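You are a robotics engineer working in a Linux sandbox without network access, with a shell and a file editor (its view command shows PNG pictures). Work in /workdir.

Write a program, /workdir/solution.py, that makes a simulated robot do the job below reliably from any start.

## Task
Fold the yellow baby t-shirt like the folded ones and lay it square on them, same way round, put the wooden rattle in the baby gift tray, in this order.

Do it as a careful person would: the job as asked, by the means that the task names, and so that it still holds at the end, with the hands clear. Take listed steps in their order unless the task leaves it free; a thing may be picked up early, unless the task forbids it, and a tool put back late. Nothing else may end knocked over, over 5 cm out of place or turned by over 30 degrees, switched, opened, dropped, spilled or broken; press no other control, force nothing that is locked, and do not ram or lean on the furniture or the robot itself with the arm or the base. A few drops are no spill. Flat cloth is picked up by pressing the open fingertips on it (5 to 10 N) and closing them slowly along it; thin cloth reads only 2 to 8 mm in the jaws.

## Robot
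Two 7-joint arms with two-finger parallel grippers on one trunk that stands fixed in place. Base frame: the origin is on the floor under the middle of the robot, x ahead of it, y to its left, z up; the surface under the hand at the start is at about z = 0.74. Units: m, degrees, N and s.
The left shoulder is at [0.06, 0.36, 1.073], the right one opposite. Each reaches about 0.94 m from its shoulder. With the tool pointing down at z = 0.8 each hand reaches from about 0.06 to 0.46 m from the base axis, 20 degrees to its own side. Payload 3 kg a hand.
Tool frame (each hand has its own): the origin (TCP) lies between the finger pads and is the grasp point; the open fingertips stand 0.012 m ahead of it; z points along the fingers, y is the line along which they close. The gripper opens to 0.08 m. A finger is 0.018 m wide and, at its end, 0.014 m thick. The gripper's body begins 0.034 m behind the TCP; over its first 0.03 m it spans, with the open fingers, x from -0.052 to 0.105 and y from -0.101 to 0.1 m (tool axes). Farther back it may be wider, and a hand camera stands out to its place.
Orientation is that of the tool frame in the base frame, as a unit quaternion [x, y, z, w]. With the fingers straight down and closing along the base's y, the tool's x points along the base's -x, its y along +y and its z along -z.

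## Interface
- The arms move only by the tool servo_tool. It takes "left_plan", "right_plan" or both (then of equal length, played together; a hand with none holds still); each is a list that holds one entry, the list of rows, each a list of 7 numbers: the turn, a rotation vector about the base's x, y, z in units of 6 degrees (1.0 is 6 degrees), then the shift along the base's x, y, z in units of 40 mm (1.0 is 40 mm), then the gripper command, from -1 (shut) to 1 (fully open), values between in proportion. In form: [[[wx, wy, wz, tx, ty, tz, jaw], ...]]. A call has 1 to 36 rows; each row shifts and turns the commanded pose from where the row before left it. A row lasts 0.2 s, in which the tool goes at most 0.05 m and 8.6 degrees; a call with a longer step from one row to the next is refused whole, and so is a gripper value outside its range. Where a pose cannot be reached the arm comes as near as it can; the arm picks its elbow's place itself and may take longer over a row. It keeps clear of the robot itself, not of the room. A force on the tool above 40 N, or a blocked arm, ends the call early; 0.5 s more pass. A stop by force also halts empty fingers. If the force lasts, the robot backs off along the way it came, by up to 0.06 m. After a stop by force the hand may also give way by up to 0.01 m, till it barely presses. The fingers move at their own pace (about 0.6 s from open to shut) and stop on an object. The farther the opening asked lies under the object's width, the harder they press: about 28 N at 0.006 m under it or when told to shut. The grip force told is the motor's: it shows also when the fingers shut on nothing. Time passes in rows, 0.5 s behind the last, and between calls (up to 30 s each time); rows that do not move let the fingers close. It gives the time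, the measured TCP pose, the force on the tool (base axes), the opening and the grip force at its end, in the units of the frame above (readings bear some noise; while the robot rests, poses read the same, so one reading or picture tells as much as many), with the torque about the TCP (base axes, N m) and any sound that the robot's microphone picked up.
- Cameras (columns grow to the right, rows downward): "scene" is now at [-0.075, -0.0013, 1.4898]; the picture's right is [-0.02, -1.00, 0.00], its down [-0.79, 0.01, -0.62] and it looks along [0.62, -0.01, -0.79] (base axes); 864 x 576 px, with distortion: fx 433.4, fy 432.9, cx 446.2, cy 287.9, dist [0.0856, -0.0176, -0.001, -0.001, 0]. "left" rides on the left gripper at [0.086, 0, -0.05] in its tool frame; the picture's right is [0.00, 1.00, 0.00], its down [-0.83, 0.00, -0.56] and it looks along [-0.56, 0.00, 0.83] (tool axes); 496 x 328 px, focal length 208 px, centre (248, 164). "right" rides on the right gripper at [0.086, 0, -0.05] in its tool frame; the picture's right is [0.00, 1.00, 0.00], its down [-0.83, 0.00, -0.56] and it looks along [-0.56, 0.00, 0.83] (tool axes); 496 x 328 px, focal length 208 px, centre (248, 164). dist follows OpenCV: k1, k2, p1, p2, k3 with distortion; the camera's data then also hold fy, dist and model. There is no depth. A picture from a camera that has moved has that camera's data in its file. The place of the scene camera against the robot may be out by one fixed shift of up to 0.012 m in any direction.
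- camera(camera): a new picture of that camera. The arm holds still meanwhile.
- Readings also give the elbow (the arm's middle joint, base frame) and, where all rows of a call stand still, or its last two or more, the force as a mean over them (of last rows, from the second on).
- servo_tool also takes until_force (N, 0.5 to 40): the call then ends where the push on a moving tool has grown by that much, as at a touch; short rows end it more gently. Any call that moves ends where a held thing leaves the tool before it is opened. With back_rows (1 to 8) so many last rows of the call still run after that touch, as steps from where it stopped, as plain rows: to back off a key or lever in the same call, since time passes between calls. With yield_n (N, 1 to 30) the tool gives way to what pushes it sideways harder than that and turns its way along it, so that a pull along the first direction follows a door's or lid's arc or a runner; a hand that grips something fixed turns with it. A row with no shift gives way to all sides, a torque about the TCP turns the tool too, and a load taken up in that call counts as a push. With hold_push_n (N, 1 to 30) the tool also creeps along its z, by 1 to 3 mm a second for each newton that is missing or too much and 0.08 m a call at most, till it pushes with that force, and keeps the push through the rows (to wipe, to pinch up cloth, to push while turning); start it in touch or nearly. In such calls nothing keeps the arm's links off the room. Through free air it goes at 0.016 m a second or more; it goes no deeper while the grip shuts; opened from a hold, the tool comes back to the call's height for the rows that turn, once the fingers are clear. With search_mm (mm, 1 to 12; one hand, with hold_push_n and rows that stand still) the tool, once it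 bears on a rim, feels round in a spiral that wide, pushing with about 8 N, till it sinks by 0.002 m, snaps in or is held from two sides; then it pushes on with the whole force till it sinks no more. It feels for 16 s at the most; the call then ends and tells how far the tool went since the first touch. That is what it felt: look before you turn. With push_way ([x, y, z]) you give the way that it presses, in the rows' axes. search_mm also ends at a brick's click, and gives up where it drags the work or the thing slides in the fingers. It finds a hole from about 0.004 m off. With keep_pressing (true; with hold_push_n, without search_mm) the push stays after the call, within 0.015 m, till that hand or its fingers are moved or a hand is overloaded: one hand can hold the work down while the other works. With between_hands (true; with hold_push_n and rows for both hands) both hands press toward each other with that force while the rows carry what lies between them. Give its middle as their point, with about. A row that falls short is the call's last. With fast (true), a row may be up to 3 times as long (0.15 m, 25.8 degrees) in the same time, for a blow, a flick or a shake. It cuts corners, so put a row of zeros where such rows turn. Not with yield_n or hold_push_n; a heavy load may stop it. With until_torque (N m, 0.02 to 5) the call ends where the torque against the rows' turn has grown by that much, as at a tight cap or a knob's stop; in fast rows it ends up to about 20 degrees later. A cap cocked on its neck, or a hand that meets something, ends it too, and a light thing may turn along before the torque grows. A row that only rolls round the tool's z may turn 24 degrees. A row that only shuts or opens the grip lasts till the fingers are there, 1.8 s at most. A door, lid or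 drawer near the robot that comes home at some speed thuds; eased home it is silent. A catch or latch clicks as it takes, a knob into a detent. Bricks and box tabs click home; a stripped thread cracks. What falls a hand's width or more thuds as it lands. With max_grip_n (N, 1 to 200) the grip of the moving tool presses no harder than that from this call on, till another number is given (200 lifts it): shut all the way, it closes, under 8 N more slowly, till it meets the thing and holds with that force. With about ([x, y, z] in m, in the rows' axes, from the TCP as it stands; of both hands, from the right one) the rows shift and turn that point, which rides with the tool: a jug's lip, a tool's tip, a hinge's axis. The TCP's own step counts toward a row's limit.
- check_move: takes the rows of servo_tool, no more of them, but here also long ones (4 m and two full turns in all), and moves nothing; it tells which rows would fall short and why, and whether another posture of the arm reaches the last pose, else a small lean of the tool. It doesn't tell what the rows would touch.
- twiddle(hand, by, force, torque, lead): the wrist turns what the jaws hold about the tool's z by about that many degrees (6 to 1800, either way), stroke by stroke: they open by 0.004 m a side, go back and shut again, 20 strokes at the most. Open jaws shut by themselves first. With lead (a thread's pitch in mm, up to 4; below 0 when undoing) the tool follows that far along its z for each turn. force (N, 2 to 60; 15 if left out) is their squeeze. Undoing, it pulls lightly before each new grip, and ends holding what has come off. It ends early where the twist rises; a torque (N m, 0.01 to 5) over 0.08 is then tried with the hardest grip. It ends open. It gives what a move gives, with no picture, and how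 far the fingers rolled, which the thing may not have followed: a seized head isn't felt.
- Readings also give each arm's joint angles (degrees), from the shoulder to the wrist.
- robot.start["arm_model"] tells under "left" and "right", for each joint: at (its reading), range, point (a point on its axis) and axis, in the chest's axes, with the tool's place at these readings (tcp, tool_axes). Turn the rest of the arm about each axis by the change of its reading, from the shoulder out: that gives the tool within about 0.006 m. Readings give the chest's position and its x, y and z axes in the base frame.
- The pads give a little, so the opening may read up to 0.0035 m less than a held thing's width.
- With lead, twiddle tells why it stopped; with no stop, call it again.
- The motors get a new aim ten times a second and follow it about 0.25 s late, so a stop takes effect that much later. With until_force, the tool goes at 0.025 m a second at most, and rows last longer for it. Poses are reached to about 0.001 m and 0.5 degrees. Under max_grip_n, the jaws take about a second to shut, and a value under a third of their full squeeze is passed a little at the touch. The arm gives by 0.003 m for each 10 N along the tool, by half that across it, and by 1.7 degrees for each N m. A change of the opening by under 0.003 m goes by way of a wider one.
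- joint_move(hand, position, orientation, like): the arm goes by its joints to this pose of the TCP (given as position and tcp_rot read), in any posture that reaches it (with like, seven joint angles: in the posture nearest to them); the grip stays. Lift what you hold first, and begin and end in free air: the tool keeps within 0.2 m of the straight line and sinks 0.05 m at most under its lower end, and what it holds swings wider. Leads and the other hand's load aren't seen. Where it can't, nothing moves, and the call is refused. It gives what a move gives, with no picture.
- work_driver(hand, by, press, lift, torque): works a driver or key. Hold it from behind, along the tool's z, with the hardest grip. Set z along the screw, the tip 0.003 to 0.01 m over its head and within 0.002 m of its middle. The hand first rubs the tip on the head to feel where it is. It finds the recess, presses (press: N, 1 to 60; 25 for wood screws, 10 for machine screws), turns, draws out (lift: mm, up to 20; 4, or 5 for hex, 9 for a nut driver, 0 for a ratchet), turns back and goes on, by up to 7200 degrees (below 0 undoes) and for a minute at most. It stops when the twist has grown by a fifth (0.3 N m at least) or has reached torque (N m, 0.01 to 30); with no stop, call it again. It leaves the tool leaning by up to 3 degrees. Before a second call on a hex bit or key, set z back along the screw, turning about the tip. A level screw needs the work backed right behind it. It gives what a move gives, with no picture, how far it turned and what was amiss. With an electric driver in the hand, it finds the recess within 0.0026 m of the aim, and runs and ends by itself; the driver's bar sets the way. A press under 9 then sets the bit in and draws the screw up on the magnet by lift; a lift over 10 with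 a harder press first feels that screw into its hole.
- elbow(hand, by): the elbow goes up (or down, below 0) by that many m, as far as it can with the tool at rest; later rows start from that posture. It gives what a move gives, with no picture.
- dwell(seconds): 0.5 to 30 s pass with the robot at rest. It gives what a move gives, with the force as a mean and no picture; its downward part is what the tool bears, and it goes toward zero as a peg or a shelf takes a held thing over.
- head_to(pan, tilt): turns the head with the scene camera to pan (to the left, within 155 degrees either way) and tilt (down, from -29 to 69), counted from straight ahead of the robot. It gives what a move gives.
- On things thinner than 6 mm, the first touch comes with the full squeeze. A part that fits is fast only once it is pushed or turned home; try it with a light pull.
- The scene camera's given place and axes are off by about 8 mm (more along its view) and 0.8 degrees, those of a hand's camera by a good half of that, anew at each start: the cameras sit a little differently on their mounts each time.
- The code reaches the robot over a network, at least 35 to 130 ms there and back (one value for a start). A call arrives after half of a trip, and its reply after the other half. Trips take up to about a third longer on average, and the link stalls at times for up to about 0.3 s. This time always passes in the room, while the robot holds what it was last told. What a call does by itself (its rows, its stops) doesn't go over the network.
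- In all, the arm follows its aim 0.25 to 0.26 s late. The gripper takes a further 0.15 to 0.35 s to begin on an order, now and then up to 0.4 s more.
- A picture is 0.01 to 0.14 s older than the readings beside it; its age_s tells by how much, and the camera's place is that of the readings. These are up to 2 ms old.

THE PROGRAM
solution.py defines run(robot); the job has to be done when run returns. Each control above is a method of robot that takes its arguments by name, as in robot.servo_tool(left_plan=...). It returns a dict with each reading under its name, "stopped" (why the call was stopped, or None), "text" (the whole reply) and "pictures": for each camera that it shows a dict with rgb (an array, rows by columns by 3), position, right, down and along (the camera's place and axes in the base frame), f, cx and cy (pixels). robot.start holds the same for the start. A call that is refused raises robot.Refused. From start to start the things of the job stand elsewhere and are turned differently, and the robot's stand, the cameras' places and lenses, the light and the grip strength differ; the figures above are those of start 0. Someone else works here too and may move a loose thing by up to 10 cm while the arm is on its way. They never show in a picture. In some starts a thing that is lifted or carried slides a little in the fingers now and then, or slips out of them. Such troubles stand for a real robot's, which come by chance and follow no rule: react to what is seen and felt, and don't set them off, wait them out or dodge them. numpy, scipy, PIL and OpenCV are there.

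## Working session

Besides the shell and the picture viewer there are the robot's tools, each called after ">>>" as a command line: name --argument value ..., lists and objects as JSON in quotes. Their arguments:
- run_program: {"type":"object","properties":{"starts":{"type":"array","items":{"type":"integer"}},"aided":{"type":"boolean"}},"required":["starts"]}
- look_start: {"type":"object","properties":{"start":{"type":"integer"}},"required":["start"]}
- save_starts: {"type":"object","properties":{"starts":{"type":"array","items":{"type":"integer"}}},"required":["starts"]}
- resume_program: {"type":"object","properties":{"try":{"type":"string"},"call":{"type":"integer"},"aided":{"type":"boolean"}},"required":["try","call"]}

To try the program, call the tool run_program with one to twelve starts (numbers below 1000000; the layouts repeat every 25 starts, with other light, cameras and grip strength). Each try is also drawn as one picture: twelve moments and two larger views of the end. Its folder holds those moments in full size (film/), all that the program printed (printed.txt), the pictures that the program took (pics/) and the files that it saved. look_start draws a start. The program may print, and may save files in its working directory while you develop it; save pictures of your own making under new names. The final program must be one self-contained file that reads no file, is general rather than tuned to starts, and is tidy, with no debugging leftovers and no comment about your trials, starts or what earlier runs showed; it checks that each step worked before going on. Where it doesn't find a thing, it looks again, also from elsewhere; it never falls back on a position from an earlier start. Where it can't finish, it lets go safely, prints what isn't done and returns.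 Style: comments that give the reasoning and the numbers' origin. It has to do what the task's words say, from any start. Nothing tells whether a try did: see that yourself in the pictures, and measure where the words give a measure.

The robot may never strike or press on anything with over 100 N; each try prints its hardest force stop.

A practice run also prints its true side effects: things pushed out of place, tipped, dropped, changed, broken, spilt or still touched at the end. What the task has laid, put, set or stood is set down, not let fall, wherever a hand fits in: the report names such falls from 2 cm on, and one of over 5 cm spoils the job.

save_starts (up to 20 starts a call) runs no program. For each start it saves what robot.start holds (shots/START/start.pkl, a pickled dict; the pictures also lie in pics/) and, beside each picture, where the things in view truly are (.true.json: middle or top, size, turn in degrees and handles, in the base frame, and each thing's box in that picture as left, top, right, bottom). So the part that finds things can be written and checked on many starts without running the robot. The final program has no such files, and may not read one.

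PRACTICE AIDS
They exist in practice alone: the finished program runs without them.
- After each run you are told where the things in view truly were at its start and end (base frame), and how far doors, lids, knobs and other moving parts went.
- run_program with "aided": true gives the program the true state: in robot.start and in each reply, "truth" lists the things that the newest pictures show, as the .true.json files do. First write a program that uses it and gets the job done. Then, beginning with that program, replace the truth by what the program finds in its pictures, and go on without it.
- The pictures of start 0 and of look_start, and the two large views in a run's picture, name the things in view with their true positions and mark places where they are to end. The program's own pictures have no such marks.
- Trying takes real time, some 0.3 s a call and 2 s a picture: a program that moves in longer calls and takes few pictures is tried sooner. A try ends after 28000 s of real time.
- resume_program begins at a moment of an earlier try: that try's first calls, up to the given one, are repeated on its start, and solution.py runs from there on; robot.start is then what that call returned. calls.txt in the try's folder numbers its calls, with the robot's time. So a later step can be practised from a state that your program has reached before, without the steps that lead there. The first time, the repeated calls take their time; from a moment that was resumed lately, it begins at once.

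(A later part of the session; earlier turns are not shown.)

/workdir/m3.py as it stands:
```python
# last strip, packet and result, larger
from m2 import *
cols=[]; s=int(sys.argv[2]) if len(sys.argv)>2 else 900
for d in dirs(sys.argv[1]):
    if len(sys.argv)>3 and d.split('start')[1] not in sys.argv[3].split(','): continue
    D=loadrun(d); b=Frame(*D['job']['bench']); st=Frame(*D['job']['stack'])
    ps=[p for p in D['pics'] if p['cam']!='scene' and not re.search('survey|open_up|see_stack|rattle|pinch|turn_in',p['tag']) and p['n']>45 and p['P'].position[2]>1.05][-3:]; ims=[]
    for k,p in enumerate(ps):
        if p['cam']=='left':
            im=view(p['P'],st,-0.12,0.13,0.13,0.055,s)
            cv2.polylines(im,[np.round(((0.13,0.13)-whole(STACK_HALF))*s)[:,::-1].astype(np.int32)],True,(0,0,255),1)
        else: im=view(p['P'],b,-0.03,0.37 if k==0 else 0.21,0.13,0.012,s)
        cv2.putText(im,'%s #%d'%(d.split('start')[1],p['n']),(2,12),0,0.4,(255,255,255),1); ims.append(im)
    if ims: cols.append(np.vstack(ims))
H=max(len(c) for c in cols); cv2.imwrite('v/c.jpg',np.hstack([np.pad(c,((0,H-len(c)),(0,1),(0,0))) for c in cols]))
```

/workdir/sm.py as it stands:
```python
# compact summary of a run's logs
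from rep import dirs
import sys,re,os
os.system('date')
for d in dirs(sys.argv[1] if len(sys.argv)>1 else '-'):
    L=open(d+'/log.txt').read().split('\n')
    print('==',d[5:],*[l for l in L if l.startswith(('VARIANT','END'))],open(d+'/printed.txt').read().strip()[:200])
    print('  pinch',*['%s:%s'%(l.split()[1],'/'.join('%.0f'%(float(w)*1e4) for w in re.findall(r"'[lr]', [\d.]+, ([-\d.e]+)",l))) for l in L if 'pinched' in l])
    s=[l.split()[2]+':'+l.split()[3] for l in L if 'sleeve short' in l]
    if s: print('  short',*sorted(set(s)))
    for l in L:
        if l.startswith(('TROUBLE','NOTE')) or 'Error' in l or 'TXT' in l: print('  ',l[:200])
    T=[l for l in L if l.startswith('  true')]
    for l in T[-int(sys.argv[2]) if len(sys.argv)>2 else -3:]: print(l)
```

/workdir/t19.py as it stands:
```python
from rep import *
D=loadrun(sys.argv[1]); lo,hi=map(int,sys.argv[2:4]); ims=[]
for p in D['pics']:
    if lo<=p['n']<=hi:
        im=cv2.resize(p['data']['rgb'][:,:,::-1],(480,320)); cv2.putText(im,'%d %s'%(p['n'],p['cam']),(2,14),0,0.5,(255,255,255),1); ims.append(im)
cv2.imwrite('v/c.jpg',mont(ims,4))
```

>>> run_program --starts '[25,26,27,29,30,32,34,35,36,37,38,39]' --aided true

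```text
start 25: the program ran to its end; ended at 497 s after 233 calls; force stops 0; side effects: none; picture: runs/049_start25/film.png
truly, at the start (base frame, m): yellow baby t-shirt middle [0.489, -0.143, 0.761], its own corners (two of the hem, then the upper outer ends) [[0.415, -0.211, 0.742], [0.467, -0.204, 0.761], [0.567, -0.237, 0.743], [0.467, -0.045, 0.741]], the middle of its top edge [0.569, -0.186, 0.748], 26% lying open; wooden rattle middle [0.734, 0.141, 0.76], turned -70.0 degrees; tray top [0.482, 0.197, 0.745], turned -91.0 degrees; long lavender rose middle [0.696, 0.368, 0.754], turned 180.0 degrees; folded baby t-shirt middle [0.537, 0.195, 0.775], turned -90.0 degrees; folded baby t-shirt middle [0.537, 0.194, 0.755], turned -91.0 degrees; short lavender rose middle [0.574, 0.412, 0.754], turned 0.0 degrees; long lavender rose middle [0.696, 0.457, 0.754], turned 180.0 degrees; baby gift tray middle [0.482, 0.197, 0.751], turned -91.0 degrees; short lavender rose middle [0.574, 0.502, 0.754], turned 0.0 degrees; short lavender rose middle [0.575, 0.562, 0.754], turned 0.0 degrees; handle peg middle [0.565, -0.531, 0.771], turned -90.0 degrees; short lavender rose middle [0.575, 0.622, 0.754], turned 0.0 degrees; peg block middle [0.565, -0.555, 0.757], turned -90.0 degrees; handle peg middle [0.565, -0.579, 0.771], turned -90.0 degrees
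truly, at the end (base frame, m): yellow baby t-shirt middle [0.605, -0.176, 0.749], its own corners (two of the hem, then the upper outer ends) [[0.499, -0.236, 0.752], [0.68, -0.359, 0.751], [0.461, -0.233, 0.744], [0.673, -0.033, 0.745]], the middle of its top edge [0.592, -0.067, 0.742], 46% lying open; wooden rattle middle [0.734, 0.141, 0.76], turned -70.0 degrees; handle peg middle [0.565, -0.531, 0.771], turned -90.0 degrees; long divider middle [0.75, -0.519, 0.768], turned 0.0 degrees; short divider middle [0.675, -0.555, 0.768], turned 0.0 degrees; folded baby t-shirt middle [0.537, 0.195, 0.775], turned -91.0 degrees; peg block middle [0.565, -0.555, 0.757], turned -90.0 degrees; handle peg middle [0.565, -0.579, 0.771], turned -90.0 degrees; folded baby t-shirt middle [0.537, 0.194, 0.755], turned -91.0 degrees; divider stand middle [0.75, -0.555, 0.749], turned 0.0 degrees; short divider middle [0.75, -0.591, 0.768], turned 0.0 degrees; short divider middle [0.825, -0.555, 0.768], turned 0.0 degrees; baby gift tray middle [0.482, 0.197, 0.751], turned -91.0 degrees; long lavender rose middle [0.696, 0.368, 0.754], turned 180.0 degrees; short lavender rose middle [0.574, 0.412, 0.754], turned 0.0 degrees

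start 26: the program ran to its end; ended at 392 s after 184 calls; force stops 0; side effects: none; picture: runs/049_start26/film.png
truly, at the start (base frame, m): yellow baby t-shirt middle [0.587, -0.08, 0.761], its own corners (two of the hem, then the upper outer ends) [[0.524, -0.158, 0.742], [0.575, -0.144, 0.761], [0.679, -0.161, 0.743], [0.551, 0.013, 0.741]], the middle of its top edge [0.673, -0.111, 0.748], 27% lying open; wooden rattle middle [0.831, 0.087, 0.76], turned 116.0 degrees; tray top [0.583, 0.189, 0.745], turned -97.0 degrees; folded baby t-shirt middle [0.637, 0.181, 0.775], turned -96.0 degrees; long lavender rose middle [0.796, 0.368, 0.754], turned 180.0 degrees; folded baby t-shirt middle [0.637, 0.176, 0.755], turned -97.0 degrees; baby gift tray middle [0.583, 0.189, 0.751], turned -97.0 degrees; long lavender rose middle [0.796, 0.457, 0.754], turned 180.0 degrees; short lavender rose middle [0.674, 0.412, 0.754], turned 0.0 degrees; short lavender rose middle [0.674, 0.502, 0.754], turned 0.0 degrees; handle peg middle [0.665, -0.531, 0.771], turned -90.0 degrees; short lavender rose middle [0.675, 0.562, 0.754], turned 0.0 degrees; peg block middle [0.665, -0.555, 0.757], turned -90.0 degrees; handle peg middle [0.665, -0.579, 0.771], turned -90.0 degrees
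truly, at the end (base frame, m): yellow baby t-shirt middle [0.634, 0.18, 0.798], its own corners (two of the hem, then the upper outer ends) [[0.726, 0.207, 0.798], [0.723, 0.136, 0.799], [0.657, 0.233, 0.804], [0.68, 0.177, 0.793]], the middle of its top edge [0.711, 0.151, 0.8], 28% lying open; wooden rattle middle [0.461, 0.223, 0.765], turned 82.0 degrees; tray top [0.583, 0.189, 0.745], turned -97.0 degrees; handle peg middle [0.665, -0.531, 0.771], turned -90.0 degrees; handle peg middle [0.665, -0.579, 0.771], turned -90.0 degrees; long lavender rose middle [0.796, 0.457, 0.754], turned 180.0 degrees; peg block middle [0.665, -0.555, 0.757], turned -90.0 degrees; stem grid middle [0.492, 0.74, 0.774], turned -68.0 degrees; long lavender rose middle [0.796, 0.368, 0.754], turned 180.0 degrees; eight-sided vase middle [0.65, 0.74, 0.84], turned -68.0 degrees; short lavender rose middle [0.674, 0.502, 0.754], turned 0.0 degrees; short divider middle [0.775, -0.555, 0.768], turned 0.0 degrees; short lavender rose middle [0.675, 0.562, 0.754], turned 0.0 degrees; short lavender rose middle [0.674, 0.412, 0.754], turned 0.0 degrees; short lavender rose middle [0.675, 0.622, 0.754], turned 0.0 degrees

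start 27: the program ran to its end; ended at 559 s after 248 calls; force stops 0; side effects: none; picture: runs/049_start27/film.png
truly, at the start (base frame, m): yellow baby t-shirt middle [0.453, 0.011, 0.761], its own corners (two of the hem, then the upper outer ends) [[0.389, -0.066, 0.742], [0.44, -0.053, 0.761], [0.544, -0.071, 0.743], [0.418, 0.105, 0.741]], the middle of its top edge [0.539, -0.02, 0.748], 26% lying open; wooden rattle middle [0.784, 0.337, 0.76], turned -87.0 degrees; tray top [0.482, 0.29, 0.745], turned -82.0 degrees; folded baby t-shirt middle [0.536, 0.296, 0.775], turned -81.0 degrees; folded baby t-shirt middle [0.538, 0.302, 0.755], turned -82.0 degrees; long lavender rose middle [0.646, 0.518, 0.754], turned 180.0 degrees; short lavender rose middle [0.524, 0.562, 0.754], turned 0.0 degrees; baby gift tray middle [0.482, 0.29, 0.751], turned -82.0 degrees; long lavender rose middle [0.646, 0.607, 0.754], turned 180.0 degrees; short lavender rose middle [0.524, 0.652, 0.754], turned 0.0 degrees; short lavender rose middle [0.524, 0.712, 0.754], turned 0.0 degrees; handle peg middle [0.515, -0.381, 0.771], turned -90.0 degrees
truly, at the end (base frame, m): yellow baby t-shirt middle [0.637, -0.069, 0.752], its own corners (two of the hem, then the upper outer ends) [[0.657, 0.071, 0.754], [0.518, 0.061, 0.748], [0.606, 0.025, 0.749], [0.575, -0.179, 0.748]], the middle of its top edge [0.621, -0.185, 0.746], 36% lying open; wooden rattle middle [0.784, 0.337, 0.76], turned -87.0 degrees; tray top [0.482, 0.29, 0.745], turned -82.0 degrees; long divider middle [0.7, -0.369, 0.768], turned 0.0 degrees; short divider middle [0.625, -0.405, 0.768], turned 0.0 degrees; divider stand middle [0.7, -0.405, 0.749], turned 0.0 degrees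; handle peg middle [0.515, -0.381, 0.771], turned -90.0 degrees; short divider middle [0.775, -0.405, 0.768], turned 0.0 degrees; short divider middle [0.7, -0.441, 0.768], turned 0.0 degrees; peg block middle [0.515, -0.405, 0.757], turned -90.0 degrees; handle peg middle [0.515, -0.429, 0.771], turned -90.0 degrees; folded baby t-shirt middle [0.536, 0.296, 0.775], turned -81.0 degrees; folded baby t-shirt middle [0.538, 0.302, 0.755], turned -82.0 degrees; baby gift tray middle [0.482, 0.29, 0.751], turned -82.0 degrees

start 29: the program ran to its end; ended at 308 s after 154 calls; force stops 0; side effects: none; picture: runs/049_start29/film.png
truly, at the start (base frame, m): yellow baby t-shirt middle [0.494, -0.116, 0.761], its own corners (two of the hem, then the upper outer ends) [[0.41, -0.171, 0.742], [0.463, -0.173, 0.761], [0.556, -0.222, 0.743], [0.49, -0.016, 0.741]], the middle of its top edge [0.567, -0.172, 0.748], 27% lying open; wooden rattle middle [0.783, 0.171, 0.76], turned 179.0 degrees; tray top [0.476, 0.18, 0.745], turned -86.0 degrees; folded baby t-shirt middle [0.531, 0.182, 0.775], turned -86.0 degrees; folded baby t-shirt middle [0.533, 0.185, 0.755], turned -87.0 degrees; baby gift tray middle [0.476, 0.18, 0.751], turned -86.0 degrees; long lavender rose middle [0.696, 0.368, 0.754], turned 180.0 degrees; long lavender rose middle [0.696, 0.457, 0.754], turned 180.0 degrees; short lavender rose middle [0.574, 0.412, 0.754], turned 0.0 degrees; handle peg middle [0.565, -0.531, 0.771], turned -90.0 degrees
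truly, at the end (base frame, m): yellow baby t-shirt middle [0.525, 0.18, 0.8], its own corners (two of the hem, then the upper outer ends) [[0.593, 0.208, 0.799], [0.599, 0.157, 0.796], [0.568, 0.224, 0.809], [0.552, 0.139, 0.801]], the middle of its top edge [0.613, 0.172, 0.787], 26% lying open; wooden rattle middle [0.351, 0.183, 0.765], turned 95.0 degrees; tray top [0.476, 0.18, 0.745], turned -86.0 degrees; handle peg middle [0.565, -0.531, 0.771], turned -90.0 degrees; handle peg middle [0.565, -0.579, 0.771], turned -90.0 degrees; long lavender rose middle [0.696, 0.457, 0.754], turned 180.0 degrees; peg block middle [0.565, -0.555, 0.757], turned -90.0 degrees; long lavender rose middle [0.696, 0.368, 0.754], turned 180.0 degrees; eight-sided vase middle [0.55, 0.74, 0.84], turned -68.0 degrees; short lavender rose middle [0.574, 0.502, 0.754], turned 0.0 degrees; short divider middle [0.675, -0.555, 0.768], turned 0.0 degrees; short lavender rose middle [0.575, 0.562, 0.754], turned 0.0 degrees; short lavender rose middle [0.574, 0.412, 0.754], turned 0.0 degrees; stem grid middle [0.392, 0.74, 0.774], turned -68.0 degrees; short lavender rose middle [0.575, 0.622, 0.754], turned 0.0 degrees; long divider middle [0.75, -0.519, 0.768], turned 0.0 degrees

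start 30: the program ran to its end; ended at 368 s after 184 calls; force stops 0; side effects: none; picture: runs/049_start30/film.png
truly, at the start (base frame, m): yellow baby t-shirt middle [0.516, -0.098, 0.762], its own corners (two of the hem, then the upper outer ends) [[0.433, -0.16, 0.742], [0.488, -0.157, 0.76], [0.585, -0.201, 0.743], [0.505, 0.001, 0.755]], the middle of its top edge [0.591, -0.153, 0.749], 26% lying open; wooden rattle middle [0.8, 0.051, 0.76], turned 61.0 degrees; tray top [0.47, 0.103, 0.745], turned -70.0 degrees; folded baby t-shirt middle [0.522, 0.121, 0.775], turned -69.0 degrees; folded baby t-shirt middle [0.522, 0.127, 0.755], turned -70.0 degrees; long lavender rose middle [0.646, 0.318, 0.754], turned 180.0 degrees; baby gift tray middle [0.47, 0.103, 0.751], turned -70.0 degrees; long lavender rose middle [0.646, 0.407, 0.754], turned 180.0 degrees; handle peg middle [0.515, -0.581, 0.771], turned -90.0 degrees; short lavender rose middle [0.524, 0.362, 0.754], turned 0.0 degrees; long divider middle [0.7, -0.569, 0.768], turned 0.0 degrees; peg block middle [0.515, -0.605, 0.757], turned -90.0 degrees; short divider middle [0.625, -0.605, 0.768], turned 0.0 degrees; handle peg middle [0.515, -0.629, 0.771], turned -90.0 degrees; short lavender rose middle [0.524, 0.452, 0.754], turned 0.0 degrees
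truly, at the end (base frame, m): yellow baby t-shirt middle [0.559, 0.12, 0.799], its own corners (two of the hem, then the upper outer ends) [[0.6, 0.235, 0.78], [0.624, 0.073, 0.791], [0.579, 0.169, 0.795], [0.607, 0.082, 0.809]], the middle of its top edge [0.651, 0.13, 0.788], 29% lying open; wooden rattle middle [0.39, 0.08, 0.761], turned 116.0 degrees; tray top [0.51, 0.105, 0.745], turned -71.0 degrees; handle peg middle [0.515, -0.581, 0.771], turned -90.0 degrees; long lavender rose middle [0.646, 0.415, 0.754], turned 179.0 degrees; handle peg middle [0.515, -0.629, 0.771], turned -90.0 degrees; eight-sided vase middle [0.5, 0.69, 0.84], turned -68.0 degrees; peg block middle [0.515, -0.605, 0.757], turned -90.0 degrees; long lavender rose middle [0.63, 0.361, 0.754], turned 177.0 degrees; short lavender rose middle [0.525, 0.512, 0.754], turned 0.0 degrees; short lavender rose middle [0.524, 0.452, 0.754], turned 0.0 degrees; short lavender rose middle [0.525, 0.572, 0.754], turned 0.0 degrees; short divider middle [0.625, -0.605, 0.768], turned 0.0 degrees; short lavender rose middle [0.522, 0.387, 0.754], turned -43.0 degrees; stem grid middle [0.342, 0.69, 0.774], turned -68.0 degrees; long divider middle [0.7, -0.569, 0.768], turned 0.0 degrees

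start 32: the program ran to its end; ended at 295 s after 144 calls; force stops 0; side effects: none; picture: runs/049_start32/film.png
truly, at the start (base frame, m): yellow baby t-shirt middle [0.407, -0.243, 0.761], its own corners (two of the hem, then the upper outer ends) [[0.346, -0.323, 0.742], [0.397, -0.307, 0.761], [0.501, -0.322, 0.743], [0.369, -0.151, 0.741]], the middle of its top edge [0.494, -0.271, 0.748], 27% lying open; wooden rattle middle [0.759, 0.045, 0.76], turned 145.0 degrees; tray top [0.451, 0.044, 0.745], turned -87.0 degrees; short lavender rose middle [0.524, 0.262, 0.754], turned 0.0 degrees; folded baby t-shirt middle [0.506, 0.045, 0.775], turned -87.0 degrees; long lavender rose middle [0.646, 0.218, 0.754], turned 180.0 degrees; folded baby t-shirt middle [0.508, 0.047, 0.755], turned -88.0 degrees; short lavender rose middle [0.524, 0.352, 0.754], turned 0.0 degrees; long lavender rose middle [0.646, 0.307, 0.754], turned 180.0 degrees; baby gift tray middle [0.451, 0.044, 0.751], turned -87.0 degrees; handle peg middle [0.515, -0.681, 0.771], turned -90.0 degrees; short lavender rose middle [0.524, 0.412, 0.754], turned 0.0 degrees; peg block middle [0.515, -0.705, 0.757], turned -90.0 degrees; handle peg middle [0.515, -0.729, 0.771], turned -90.0 degrees; short lavender rose middle [0.524, 0.472, 0.754], turned 0.0 degrees; short divider middle [0.625, -0.705, 0.768], turned 0.0 degrees
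truly, at the end (base frame, m): yellow baby t-shirt middle [0.497, 0.047, 0.799], its own corners (two of the hem, then the upper outer ends) [[0.566, 0.114, 0.789], [0.55, -0.015, 0.801], [0.535, 0.089, 0.805], [0.521, 0.007, 0.794]], the middle of its top edge [0.593, 0.064, 0.787], 28% lying open; wooden rattle middle [0.328, 0.045, 0.765], turned 93.0 degrees; tray top [0.451, 0.044, 0.745], turned -87.0 degrees; eight-sided vase middle [0.5, 0.59, 0.84], turned -67.0 degrees; stem grid middle [0.342, 0.59, 0.774], turned -67.0 degrees; handle peg middle [0.515, -0.681, 0.771], turned -90.0 degrees; short lavender rose middle [0.524, 0.472, 0.754], turned 0.0 degrees; short lavender rose middle [0.524, 0.412, 0.754], turned 0.0 degrees; long lavender rose middle [0.646, 0.307, 0.754], turned 180.0 degrees; handle peg middle [0.515, -0.729, 0.771], turned -90.0 degrees; peg block middle [0.515, -0.705, 0.757], turned -90.0 degrees; short lavender rose middle [0.524, 0.352, 0.754], turned 0.0 degrees; bow collar middle [0.68, 0.59, 0.755], turned 90.0 degrees; short divider middle [0.625, -0.705, 0.768], turned 0.0 degrees; long lavender rose middle [0.646, 0.218, 0.754], turned 180.0 degrees; short lavender rose middle [0.524, 0.262, 0.754], turned 0.0 degrees

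start 34: the program ran to its end; ended at 334 s after 161 calls; force stops 0; side effects: none; picture: runs/049_start34/film.png
truly, at the start (base frame, m): yellow baby t-shirt middle [0.462, -0.128, 0.761], its own corners (two of the hem, then the upper outer ends) [[0.383, -0.191, 0.742], [0.436, -0.188, 0.761], [0.534, -0.228, 0.743], [0.447, -0.03, 0.741]], the middle of its top edge [0.539, -0.177, 0.748], 27% lying open; wooden rattle middle [0.735, 0.072, 0.76], turned 179.0 degrees; tray top [0.423, 0.119, 0.745], turned -91.0 degrees; short lavender rose middle [0.524, 0.362, 0.754], turned 0.0 degrees; long lavender rose middle [0.646, 0.318, 0.754], turned 180.0 degrees; short lavender rose middle [0.524, 0.452, 0.754], turned 0.0 degrees; long lavender rose middle [0.646, 0.407, 0.754], turned 180.0 degrees; folded baby t-shirt middle [0.477, 0.116, 0.775], turned -91.0 degrees; short lavender rose middle [0.525, 0.512, 0.754], turned 0.0 degrees; folded baby t-shirt middle [0.477, 0.116, 0.755], turned -92.0 degrees; short lavender rose middle [0.525, 0.572, 0.754], turned 0.0 degrees; baby gift tray middle [0.423, 0.119, 0.751], turned -91.0 degrees; handle peg middle [0.515, -0.581, 0.771], turned -90.0 degrees
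truly, at the end (base frame, m): yellow baby t-shirt middle [0.472, 0.113, 0.798], its own corners (two of the hem, then the upper outer ends) [[0.558, 0.177, 0.796], [0.544, 0.068, 0.801], [0.494, 0.155, 0.797], [0.495, 0.061, 0.806]], the middle of its top edge [0.558, 0.098, 0.79], 28% lying open; wooden rattle middle [0.299, 0.133, 0.765], turned 89.0 degrees; tray top [0.423, 0.119, 0.745], turned -91.0 degrees; handle peg middle [0.515, -0.581, 0.771], turned -90.0 degrees; eight-sided vase middle [0.5, 0.69, 0.84], turned -68.0 degrees; handle peg middle [0.515, -0.629, 0.771], turned -90.0 degrees; long lavender rose middle [0.646, 0.407, 0.754], turned 180.0 degrees; peg block middle [0.515, -0.605, 0.757], turned -90.0 degrees; short lavender rose middle [0.525, 0.512, 0.754], turned 0.0 degrees; short lavender rose middle [0.524, 0.452, 0.754], turned 0.0 degrees; short lavender rose middle [0.525, 0.572, 0.754], turned 0.0 degrees; short divider middle [0.625, -0.605, 0.768], turned 0.0 degrees; long lavender rose middle [0.646, 0.318, 0.754], turned 180.0 degrees; stem grid middle [0.342, 0.69, 0.774], turned -68.0 degrees; short lavender rose middle [0.524, 0.362, 0.754], turned 0.0 degrees; long divider middle [0.7, -0.569, 0.768], turned 0.0 degrees

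start 35: the program ran to its end; ended at 343 s after 162 calls; force stops 0; side effects: none; picture: runs/049_start35/film.png
truly, at the start (base frame, m): yellow baby t-shirt middle [0.424, -0.129, 0.761], its own corners (two of the hem, then the upper outer ends) [[0.362, -0.208, 0.742], [0.413, -0.193, 0.761], [0.517, -0.209, 0.743], [0.387, -0.036, 0.741]], the middle of its top edge [0.51, -0.159, 0.748], 27% lying open; wooden rattle middle [0.777, 0.127, 0.76], turned 122.0 degrees; tray top [0.492, 0.13, 0.745], turned -93.0 degrees; folded baby t-shirt middle [0.546, 0.126, 0.775], turned -92.0 degrees; folded baby t-shirt middle [0.546, 0.124, 0.755], turned -93.0 degrees; baby gift tray middle [0.492, 0.13, 0.751], turned -93.0 degrees; long lavender rose middle [0.646, 0.318, 0.754], turned 180.0 degrees; short lavender rose middle [0.524, 0.362, 0.754], turned 0.0 degrees; long lavender rose middle [0.646, 0.407, 0.754], turned 180.0 degrees; short lavender rose middle [0.524, 0.452, 0.754], turned 0.0 degrees; handle peg middle [0.515, -0.581, 0.771], turned -90.0 degrees
truly, at the end (base frame, m): yellow baby t-shirt middle [0.547, 0.125, 0.796], its own corners (two of the hem, then the upper outer ends) [[0.629, 0.175, 0.792], [0.622, 0.071, 0.793], [0.586, 0.16, 0.795], [0.596, 0.111, 0.79]], the middle of its top edge [0.636, 0.101, 0.787], 30% lying open; wooden rattle middle [0.365, 0.145, 0.765], turned 87.0 degrees; tray top [0.492, 0.13, 0.745], turned -93.0 degrees; handle peg middle [0.515, -0.581, 0.771], turned -90.0 degrees; eight-sided vase middle [0.5, 0.69, 0.84], turned -68.0 degrees; handle peg middle [0.515, -0.629, 0.771], turned -90.0 degrees; long lavender rose middle [0.646, 0.407, 0.754], turned 180.0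 degrees; peg block middle [0.515, -0.605, 0.757], turned -90.0 degrees; short lavender rose middle [0.525, 0.512, 0.754], turned 0.0 degrees; short lavender rose middle [0.524, 0.452, 0.754], turned 0.0 degrees; short lavender rose middle [0.525, 0.572, 0.754], turned 0.0 degrees; short divider middle [0.625, -0.605, 0.768], turned 0.0 degrees; long lavender rose middle [0.646, 0.318, 0.754], turned 180.0 degrees; stem grid middle [0.342, 0.69, 0.774], turned -68.0 degrees; short lavender rose middle [0.524, 0.362, 0.754], turned 0.0 degrees; long divider middle [0.7, -0.569, 0.768], turned 0.0 degrees

start 36: the program ran to its end; ended at 329 s after 160 calls; force stops 0; side effects: none; picture: runs/049_start36/film.png
truly, at the start (base frame, m): yellow baby t-shirt middle [0.514, -0.185, 0.761], its own corners (two of the hem, then the upper outer ends) [[0.451, -0.263, 0.742], [0.502, -0.249, 0.761], [0.606, -0.266, 0.743], [0.478, -0.092, 0.741]], the middle of its top edge [0.6, -0.215, 0.748], 27% lying open; wooden rattle middle [0.744, 0.128, 0.76], turned -97.0 degrees; tray top [0.474, 0.055, 0.745], turned -92.0 degrees; folded baby t-shirt middle [0.528, 0.051, 0.775], turned -92.0 degrees; folded baby t-shirt middle [0.528, 0.05, 0.755], turned -93.0 degrees; baby gift tray middle [0.474, 0.055, 0.751], turned -92.0 degrees; long lavender rose middle [0.696, 0.268, 0.754], turned 180.0 degrees; short lavender rose middle [0.574, 0.312, 0.754], turned 0.0 degrees; long lavender rose middle [0.696, 0.357, 0.754], turned 180.0 degrees; short lavender rose middle [0.574, 0.402, 0.754], turned 0.0 degrees
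truly, at the end (base frame, m): yellow baby t-shirt middle [0.529, 0.053, 0.797], its own corners (two of the hem, then the upper outer ends) [[0.608, 0.079, 0.799], [0.617, -0.006, 0.792], [0.574, 0.09, 0.803], [0.566, 0.026, 0.792]], the middle of its top edge [0.613, 0.054, 0.798], 28% lying open; wooden rattle middle [0.348, 0.058, 0.765], turned -91.0 degrees; tray top [0.474, 0.055, 0.745], turned -92.0 degrees; eight-sided vase middle [0.55, 0.64, 0.84], turned -68.0 degrees; handle peg middle [0.565, -0.631, 0.771], turned -90.0 degrees; stem grid middle [0.392, 0.64, 0.774], turned -68.0 degrees; handle peg middle [0.565, -0.679, 0.771], turned -90.0 degrees; long lavender rose middle [0.696, 0.357, 0.754], turned 180.0 degrees; peg block middle [0.565, -0.655, 0.757], turned -90.0 degrees; short lavender rose middle [0.575, 0.522, 0.754], turned 0.0 degrees; short lavender rose middle [0.574, 0.462, 0.754], turned 0.0 degrees; short lavender rose middle [0.574, 0.402, 0.754], turned 0.0 degrees; long lavender rose middle [0.696, 0.268, 0.754], turned 180.0 degrees; short divider middle [0.675, -0.655, 0.768], turned 0.0 degrees; short lavender rose middle [0.574, 0.312, 0.754], turned 0.0 degrees; long divider middle [0.75, -0.619, 0.768], turned 0.0 degrees

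start 37: the program ran to its end; ended at 481 s after 235 calls; force stops 0; side effects: none; picture: runs/049_start37/film.png
truly, at the start (base frame, m): yellow baby t-shirt middle [0.488, -0.172, 0.761], its own corners (two of the hem, then the upper outer ends) [[0.456, -0.266, 0.742], [0.499, -0.236, 0.761], [0.603, -0.217, 0.743], [0.423, -0.096, 0.741]], the middle of its top edge [0.58, -0.171, 0.748], 26% lying open; wooden rattle middle [0.757, 0.217, 0.76], turned -159.0 degrees; tray top [0.454, 0.138, 0.745], turned -98.0 degrees; long lavender rose middle [0.646, 0.368, 0.754], turned 180.0 degrees; folded baby t-shirt middle [0.508, 0.129, 0.775], turned -98.0 degrees; long lavender rose middle [0.646, 0.457, 0.754], turned 180.0 degrees; short lavender rose middle [0.524, 0.412, 0.754], turned 0.0 degrees; folded baby t-shirt middle [0.508, 0.123, 0.755], turned -99.0 degrees; baby gift tray middle [0.454, 0.138, 0.751], turned -98.0 degrees; short lavender rose middle [0.524, 0.502, 0.754], turned 0.0 degrees; short lavender rose middle [0.525, 0.562, 0.754], turned 0.0 degrees; short lavender rose middle [0.525, 0.622, 0.754], turned 0.0 degrees; long divider middle [0.7, -0.519, 0.768], turned 0.0 degrees
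truly, at the end (base frame, m): yellow baby t-shirt middle [0.613, -0.25, 0.753], its own corners (two of the hem, then the upper outer ends) [[0.518, -0.194, 0.742], [0.601, -0.053, 0.746], [0.488, -0.257, 0.742], [0.632, -0.351, 0.741]], the middle of its top edge [0.658, -0.381, 0.742], 39% lying open; wooden rattle middle [0.757, 0.217, 0.76], turned -159.0 degrees; tray top [0.454, 0.138, 0.745], turned -98.0 degrees; long divider middle [0.7, -0.519, 0.768], turned 0.0 degrees; short divider middle [0.625, -0.555, 0.768], turned 0.0 degrees; divider stand middle [0.7, -0.555, 0.749], turned 0.0 degrees; handle peg middle [0.515, -0.531, 0.771], turned -90.0 degrees; short divider middle [0.7, -0.591, 0.768], turned 0.0 degrees; short divider middle [0.775, -0.555, 0.768], turned 0.0 degrees; peg block middle [0.515, -0.555, 0.757], turned -90.0 degrees; handle peg middle [0.515, -0.579, 0.771], turned -90.0 degrees; folded baby t-shirt middle [0.513, 0.133, 0.775], turned -99.0 degrees; folded baby t-shirt middle [0.512, 0.126, 0.755], turned -100.0 degrees; baby gift tray middle [0.454, 0.138, 0.751], turned -98.0 degrees

start 38: the program ran to its end; ended at 370 s after 181 calls; force stops 0; side effects: none; picture: runs/049_start38/film.png
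truly, at the start (base frame, m): yellow baby t-shirt middle [0.447, -0.153, 0.761], its own corners (two of the hem, then the upper outer ends) [[0.37, -0.218, 0.742], [0.423, -0.214, 0.761], [0.522, -0.251, 0.743], [0.429, -0.055, 0.741]], the middle of its top edge [0.526, -0.2, 0.748], 27% lying open; wooden rattle middle [0.737, 0.194, 0.76], turned -93.0 degrees; tray top [0.424, 0.102, 0.745], turned -92.0 degrees; long lavender rose middle [0.646, 0.318, 0.754], turned 180.0 degrees; short lavender rose middle [0.524, 0.362, 0.754], turned 0.0 degrees; folded baby t-shirt middle [0.479, 0.098, 0.775], turned -92.0 degrees; long lavender rose middle [0.646, 0.407, 0.754], turned 180.0 degrees; folded baby t-shirt middle [0.479, 0.097, 0.755], turned -93.0 degrees; short lavender rose middle [0.524, 0.452, 0.754], turned 0.0 degrees; baby gift tray middle [0.424, 0.102, 0.751], turned -92.0 degrees; short lavender rose middle [0.525, 0.512, 0.754], turned 0.0 degrees; short lavender rose middle [0.525, 0.572, 0.754], turned 0.0 degrees; handle peg middle [0.515, -0.581, 0.771], turned -90.0 degrees; long divider middle [0.7, -0.569, 0.768], turned 0.0 degrees; short divider middle [0.625, -0.605, 0.768], turned 0.0 degrees
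truly, at the end (base frame, m): yellow baby t-shirt middle [0.472, 0.098, 0.798], its own corners (two of the hem, then the upper outer ends) [[0.544, 0.132, 0.796], [0.539, 0.028, 0.793], [0.5, 0.145, 0.805], [0.499, 0.052, 0.804]], the middle of its top edge [0.562, 0.093, 0.788], 26% lying open; wooden rattle middle [0.299, 0.106, 0.765], turned -93.0 degrees; tray top [0.423, 0.102, 0.745], turned -92.0 degrees; handle peg middle [0.515, -0.581, 0.771], turned -90.0 degrees; eight-sided vase middle [0.5, 0.69, 0.84], turned -68.0 degrees; handle peg middle [0.515, -0.629, 0.771], turned -90.0 degrees; long lavender rose middle [0.646, 0.407, 0.754], turned 180.0 degrees; peg block middle [0.515, -0.605, 0.757], turned -90.0 degrees; short lavender rose middle [0.525, 0.512, 0.754], turned 0.0 degrees; short lavender rose middle [0.524, 0.452, 0.754], turned 0.0 degrees; short lavender rose middle [0.525, 0.572, 0.754], turned 0.0 degrees; short divider middle [0.625, -0.605, 0.768], turned 0.0 degrees; long lavender rose middle [0.646, 0.318, 0.754], turned 180.0 degrees; stem grid middle [0.342, 0.69, 0.774], turned -68.0 degrees; short lavender rose middle [0.524, 0.362, 0.754], turned 0.0 degrees; long divider middle [0.7, -0.569, 0.768], turned 0.0 degrees

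start 39: the program ran to its end; ended at 320 s after 157 calls; force stops 0; side effects: none; picture: runs/049_start39/film.png
truly, at the start (base frame, m): yellow baby t-shirt middle [0.444, -0.172, 0.761], its own corners (two of the hem, then the upper outer ends) [[0.381, -0.25, 0.742], [0.431, -0.236, 0.761], [0.536, -0.254, 0.743], [0.408, -0.079, 0.741]], the middle of its top edge [0.53, -0.203, 0.748], 26% lying open; wooden rattle middle [0.758, 0.138, 0.76], turned -142.0 degrees; tray top [0.468, 0.117, 0.745], turned -91.0 degrees; long lavender rose middle [0.696, 0.318, 0.754], turned 180.0 degrees; folded baby t-shirt middle [0.523, 0.115, 0.775], turned -90.0 degrees; long lavender rose middle [0.696, 0.407, 0.754], turned 180.0 degrees; folded baby t-shirt middle [0.523, 0.114, 0.755], turned -91.0 degrees; short lavender rose middle [0.574, 0.362, 0.754], turned 0.0 degrees; baby gift tray middle [0.468, 0.117, 0.751], turned -91.0 degrees; short lavender rose middle [0.574, 0.452, 0.754], turned 0.0 degrees; short lavender rose middle [0.575, 0.512, 0.754], turned 0.0 degrees; short lavender rose middle [0.575, 0.572, 0.754], turned 0.0 degrees; handle peg middle [0.565, -0.581, 0.771], turned -90.0 degrees; long divider middle [0.75, -0.569, 0.768], turned 0.0 degrees; short divider middle [0.675, -0.605, 0.768], turned 0.0 degrees
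truly, at the end (base frame, m): yellow baby t-shirt middle [0.521, 0.114, 0.799], its own corners (two of the hem, then the upper outer ends) [[0.601, 0.153, 0.79], [0.591, 0.08, 0.795], [0.565, 0.156, 0.808], [0.559, 0.091, 0.796]], the middle of its top edge [0.607, 0.101, 0.787], 26% lying open; wooden rattle middle [0.344, 0.126, 0.765], turned 89.0 degrees; tray top [0.468, 0.117, 0.745], turned -91.0 degrees; handle peg middle [0.565, -0.581, 0.771], turned -90.0 degrees; eight-sided vase middle [0.55, 0.69, 0.84], turned -68.0 degrees; long lavender rose middle [0.696, 0.407, 0.754], turned 180.0 degrees; handle peg middle [0.565, -0.629, 0.771], turned -90.0 degrees; peg block middle [0.565, -0.605, 0.757], turned -90.0 degrees; stem grid middle [0.392, 0.69, 0.774], turned -68.0 degrees; long lavender rose middle [0.696, 0.318, 0.754], turned 180.0 degrees; short lavender rose middle [0.575, 0.512, 0.754], turned 0.0 degrees; short lavender rose middle [0.574, 0.452, 0.754], turned 0.0 degrees; short lavender rose middle [0.575, 0.572, 0.754], turned 0.0 degrees; short divider middle [0.675, -0.605, 0.768], turned 0.0 degrees; short lavender rose middle [0.574, 0.362, 0.754], turned 0.0 degrees; long divider middle [0.75, -0.569, 0.768], turned 0.0 degrees
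```

```bash
cd /workdir && python3 sm.py 049 1 | grep -v "^  true\|^  pinch" | cut -c1-200; awk '/^> [0-9]+ rattle/{f=1} f' runs/049_start30/log.txt | sed 's/ q\[[^]]*\]//g' | cut -c1-150; python3 t19.py runs/049_start30 140 190
```

```text
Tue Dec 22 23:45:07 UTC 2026
== 049_start25 VARIANT 25 END 233 real 1447 
  short 60:1
   TROUBLE 131  forced
   TROUBLE 150 open_up/shake_out/pinch the fingers have caught more than the cloth
     File "solution.py", line 1305, in sc     if _N[0] > 230: raise RuntimeError('enough')                     ^^^^^^^^^^^^^^^^^^^^^^^^^^^^ RuntimeError: enough
== 049_start26 VARIANT 26 END 184 real 1093 
  short 60:1 75:-1
   NOTE stale 131
== 049_start27 VARIANT 27 END 248 real 1525 
   TROUBLE 122  forced
     File "solution.py", line 1305, in sc     if _N[0] > 230: raise RuntimeError('enough')                     ^^^^^^^^^^^^^^^^^^^^^^^^^^^^ RuntimeError: enough
== 049_start29 VARIANT 29 END 154 real 849 
   NOTE stale 26
   NOTE stale 28
   TROUBLE 31 open_up/spread/pinch the shirt has been moved
== 049_start30 VARIANT 30 END 184 real 1014 
  short 59:-1
   NOTE stale 139
   TROUBLE 151 rattle the rattle does not lie in the tray
   TROUBLE 167 rattle the rattle does not lie in the tray
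== 049_start32 VARIANT 32 END 144 real 863 
   NOTE stale 59
   TROUBLE 61 fold_side/turn_in/pinch the shirt has been moved
== 049_start34 VARIANT 34 END 161 real 854 
  short 59:1
   NOTE stale 102
   TROUBLE 113 carry/pinch the shirt has been moved
== 049_start35 VARIANT 35 END 162 real 1024 
  short 60:1
   NOTE stale 106
== 049_start36 VARIANT 36 END 160 real 1079 
   NOTE stale 96
== 049_start37 VARIANT 37 END 235 real 1458 
  short 60:-1 60:1 65:1 80:-1
   NOTE stale 137
   TROUBLE 187 carry/pinch the fingers have not caught the cloth
     File "solution.py", line 1305, in sc     if _N[0] > 230: raise RuntimeError('enough')                     ^^^^^^^^^^^^^^^^^^^^^^^^^^^^ RuntimeError: enough
== 049_start38 VARIANT 38 END 181 real 1012 
  short 59:1 64:-1
   NOTE stale 133
   TROUBLE 145 rattle the rattle does not lie in the tray
   TROUBLE 153 rattle the rattle is not in view
   TROUBLE 162 rattle the rattle is not in view
== 049_start39 VARIANT 39 END 157 real 936 
   NOTE stale 143
> 137 rattle
   . 138 t 275.5 rattle | l [0.454 0.498 1.04 ] F[-0.9, -1.1, 0.5] w0.08 g0.0
NOTE stale 139
   . 140 t 280.5 rattle | l [0.808 0.052 0.901] F[-0.4, 0.0, 0.3] w0.08 g0.1
   . 142 t 282.0 rattle | l [0.794 0.043 0.819] F[0.3, -0.3, 0.1] w0.08 g0.0
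   . 144 t 283.2 rattle | l [0.796 0.041 0.787] F[0.2, 0.3, 0.5] w0.062 g0.0
   . 145 t 284.9 rattle | l [0.794 0.042 0.761] F[1.0, -0.3, 0.8] w0.0401 g0.1
   . 146 t 286.6 rattle | l [0.794 0.042 0.76 ] F[0.2, 0.0, 0.4] w0.0167 g22.8
   . 147 t 292.2 rattle | l [0.311 0.045 0.81 ] F[0.0, 0.1, 0.2] w0.0167 g22.7
   . 148 t 294.6 rattle | l [0.31  0.045 0.783] F[-0.3, -1.1, -1.5] w0.0163 g23.3
   . 149 t 297.4 rattle | l [0.31  0.046 0.9  ] F[-0.6, 1.0, -0.1] w0.0298 g0.1
   . 150 t 300.4 rattle | l [0.471 0.087 1.05 ] F[-0.4, 0.1, -0.4] w0.0802 g0.2
TROUBLE 151 rattle the rattle does not lie in the tray
   . 152 t 302.8  | l [0.471 0.087 1.05 ] F[0.6, 0.3, 0.2] w0.0802 g0.0 | r [ 0.447 -0.499  1.04 ] F[-1.0, -0.1, 0.4] w0.0799 g0.1
   . 153 t 306.4  | l [0.471 0.087 1.05 ] F[-0.6, 0.2, 0.2] w0.0802 g0.0 | r [ 0.447 -0.499  1.04 ] F[0.4, 0.9, -1.3] w0.0801 g0.1
   . 154 t 309.2  | l [0.453 0.501 1.043] F[-0.5, -0.1, -0.4] w0.0802 g0.1
> 154 rattle
   . 156 t 312.7 rattle | l [0.315 0.058 0.896] F[-0.6, 0.4, 0.6] w0.0802 g0.0
   . 158 t 314.0 rattle | l [0.303 0.048 0.822] F[0.4, 0.2, -0.1] w0.0802 g0.2
   . 160 t 315.1 rattle | l [0.304 0.049 0.784] F[-0.4, 0.3, 0.2] w0.0399 g0.0
   . 161 t 316.7 rattle | l [0.303 0.049 0.761] F[0.7, -0.4, -0.9] w0.0399 g0.0
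   . 162 t 318.2 rattle | l [0.303 0.048 0.761] F[-0.2, -2.8, 2.2] w0.0134 g23.7
   . 163 t 322.6 rattle | l [0.354 0.062 0.808] F[-1.2, -0.3, -3.0] w0.0062 g22.9
   . 164 t 325.6 rattle | l [0.349 0.06  0.763] F[0.9, 0.3, -3.4] w0.0053 g22.6
   . 165 t 328.6 rattle | l [0.35  0.06  0.898] F[-0.2, 0.3, -0.6] w0.0192 g0.2
   . 166 t 331.5 rattle | l [0.512 0.103 1.051] F[0.1, 0.3, 0.2] w0.0798 g0.0
TROUBLE 167 rattle the rattle does not lie in the tray
   . 168 t 334.1  | l [0.512 0.103 1.051] F[0.1, 0.7, 0.4] w0.0798 g0.1 | r [ 0.447 -0.499  1.04 ] F[0.3, 0.0, 0.0] w0.0801 g0.1
   . 169 t 337.4  | l [0.512 0.103 1.051] F[-0.2, -0.1, 0.9] w0.0797 g0.2 | r [ 0.447 -0.499  1.04 ] F[-0.7, 0.1, 0.4] w0.0797 g0.1
   . 170 t 340.2  | l [0.45  0.504 1.041] F[0.2, 0.2, -0.9] w0.0797 g0.1
> 170 rattle
   . 172 t 343.7 rattle | l [0.308 0.023 0.899] F[0.1, 0.0, 0.5] w0.0797 g0.0
   . 174 t 345.2 rattle | l [0.297 0.024 0.817] F[-0.8, -0.7, -0.1] w0.0797 g0.0
   . 176 t 346.8 rattle | l [0.296 0.022 0.784] F[-0.1, 0.4, -0.2] w0.0402 g0.0
   . 177 t 348.4 rattle | l [0.298 0.019 0.763] F[0.2, 0.0, 0.0] w0.0402 g0.1
   . 178 t 350.0 rattle | l [0.298 0.019 0.763] F[-0.1, -1.0, -0.6] w0.016 g23.2
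   . 179 t 354.3 rattle | l [0.389 0.062 0.81 ] F[0.0, 0.5, -0.1] w0.016 g22.9
   . 180 t 357.5 rattle | l [0.39  0.066 0.768] F[-0.2, -0.3, 0.0] w0.016 g22.9
   . 181 t 360.3 rattle | l [0.39  0.063 0.898] F[0.7, 0.4, 0.7] w0.0304 g0.1
   . 182 t 363.4 rattle | l [0.552 0.104 1.053] F[-0.3, 0.2, 0.1] w0.08 g0.1
   . 184 t 368.3 rattle | l [0.451 0.497 1.041] F[-0.3, -0.7, 0.3] w0.08 g0.0
END 184 real 1014
```

View /workdir/v/c.jpg

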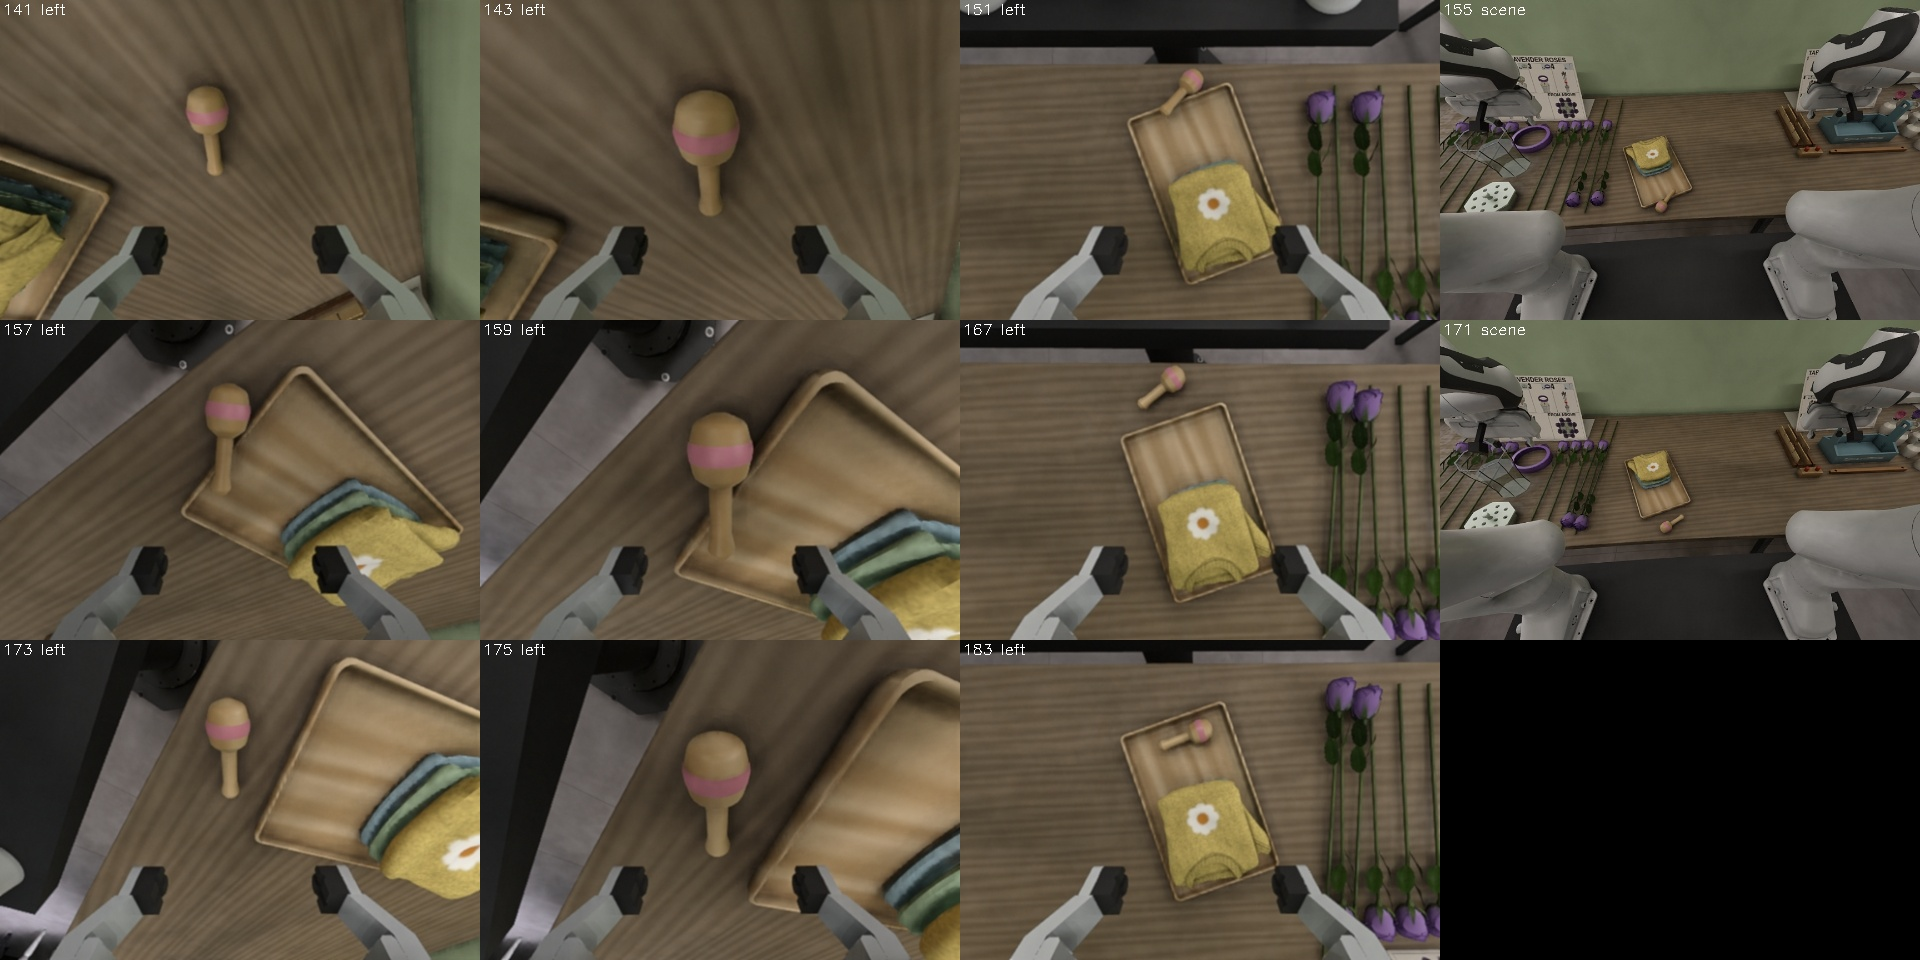

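```bash
cd /workdir && python3 m3.py 049 720 26,29,30,32,34,35,36,38,39; cp v/c.jpg v/a.jpg; python3 sm.py 049 1 | grep "^==\|^  pinch" | cut -c1-200;  grep -h "rattle |" runs/04*/log.txt | grep -o "w0.01[0-9]* g[12][0-9]" | cut -d' ' -f1 | sort | uniq -c | tr '\n' ' '; python3 t19.py runs/049_start38 140 185
```

```text
== 049_start25 VARIANT 25 END 233 real 1447 
  pinch 34:43/38 51:40/33 74:36 84:62 97:55/59 120:62/63 150:159 171:101 190:55/48 208:55 226:50/47
== 049_start26 VARIANT 26 END 184 real 1093 
  pinch 34:47/43 51:39/37 66:43/41 85:41 95:46 105:20 119:39/51 140:58/75 159:50/86
== 049_start27 VARIANT 27 END 248 real 1525 
  pinch 34:42/43 51:46/31 65:67 75:45 89:36/43 112:56/65 140:50 159:63/44 179:41/54 200:42/58 220:40/60 241:66/49
== 049_start29 VARIANT 29 END 154 real 849 
  pinch 31:401/398 51:51/35 67:42/34 81:49 91:35 104:42/31 127:72/71
== 049_start30 VARIANT 30 END 184 real 1014 
  pinch 34:26/45 50:29/34 69:37 80:53 92:43 105:46/37 126:43/63
== 049_start32 VARIANT 32 END 144 real 863 
  pinch 34:52/41 50:40/32 61:520 72:38 83:42 96:61/50 117:91/75
== 049_start34 VARIANT 34 END 161 real 854 
  pinch 34:41/44 50:40/29 69:30 80:58 94:45/45 113:353/346 134:72/82
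== 049_start35 VARIANT 35 END 162 real 1024 
  pinch 34:41/37 50:41/53 70:43 80:20 93:59/58 116:60/67 136:70/70
== 049_start36 VARIANT 36 END 160 real 1079 
  pinch 34:44/45 50:50/34 64:42 75:33 88:47/49 115:22/50 135:76/62
== 049_start37 VARIANT 37 END 235 real 1458 
  pinch 34:52/46 50:43/28 71:60/40 91:25 101:49 111:33 124:19/18 153:75/79 187:72/139 209:61 228:43/64
== 049_start38 VARIANT 38 END 181 real 1012 
  pinch 34:44/42 50:41/63 74:37 85:30 98:32/69 121:60/97
== 049_start39 VARIANT 39 END 157 real 936 
  pinch 34:49/40 50:28/33 65:37 76:42 86:43 96:28 109:35/67 131:71/64
      1 w0.0134       3 w0.0149       3 w0.015       2 w0.0151       6 w0.0152       7 w0.0153       1 w0.0154       7 w0.0155       6 w0.0156       4 w0.0157       3 w0.0158       9 w0.0159       6 w0.016       4 w0.0161       4 w0.0162       8 w0.0163       6 w0.0164       2 w0.0165       1 w0.0166       2 w0.0167       1 w0.0168       1 w0.0169       1 w0.017       1 w0.0173 
```

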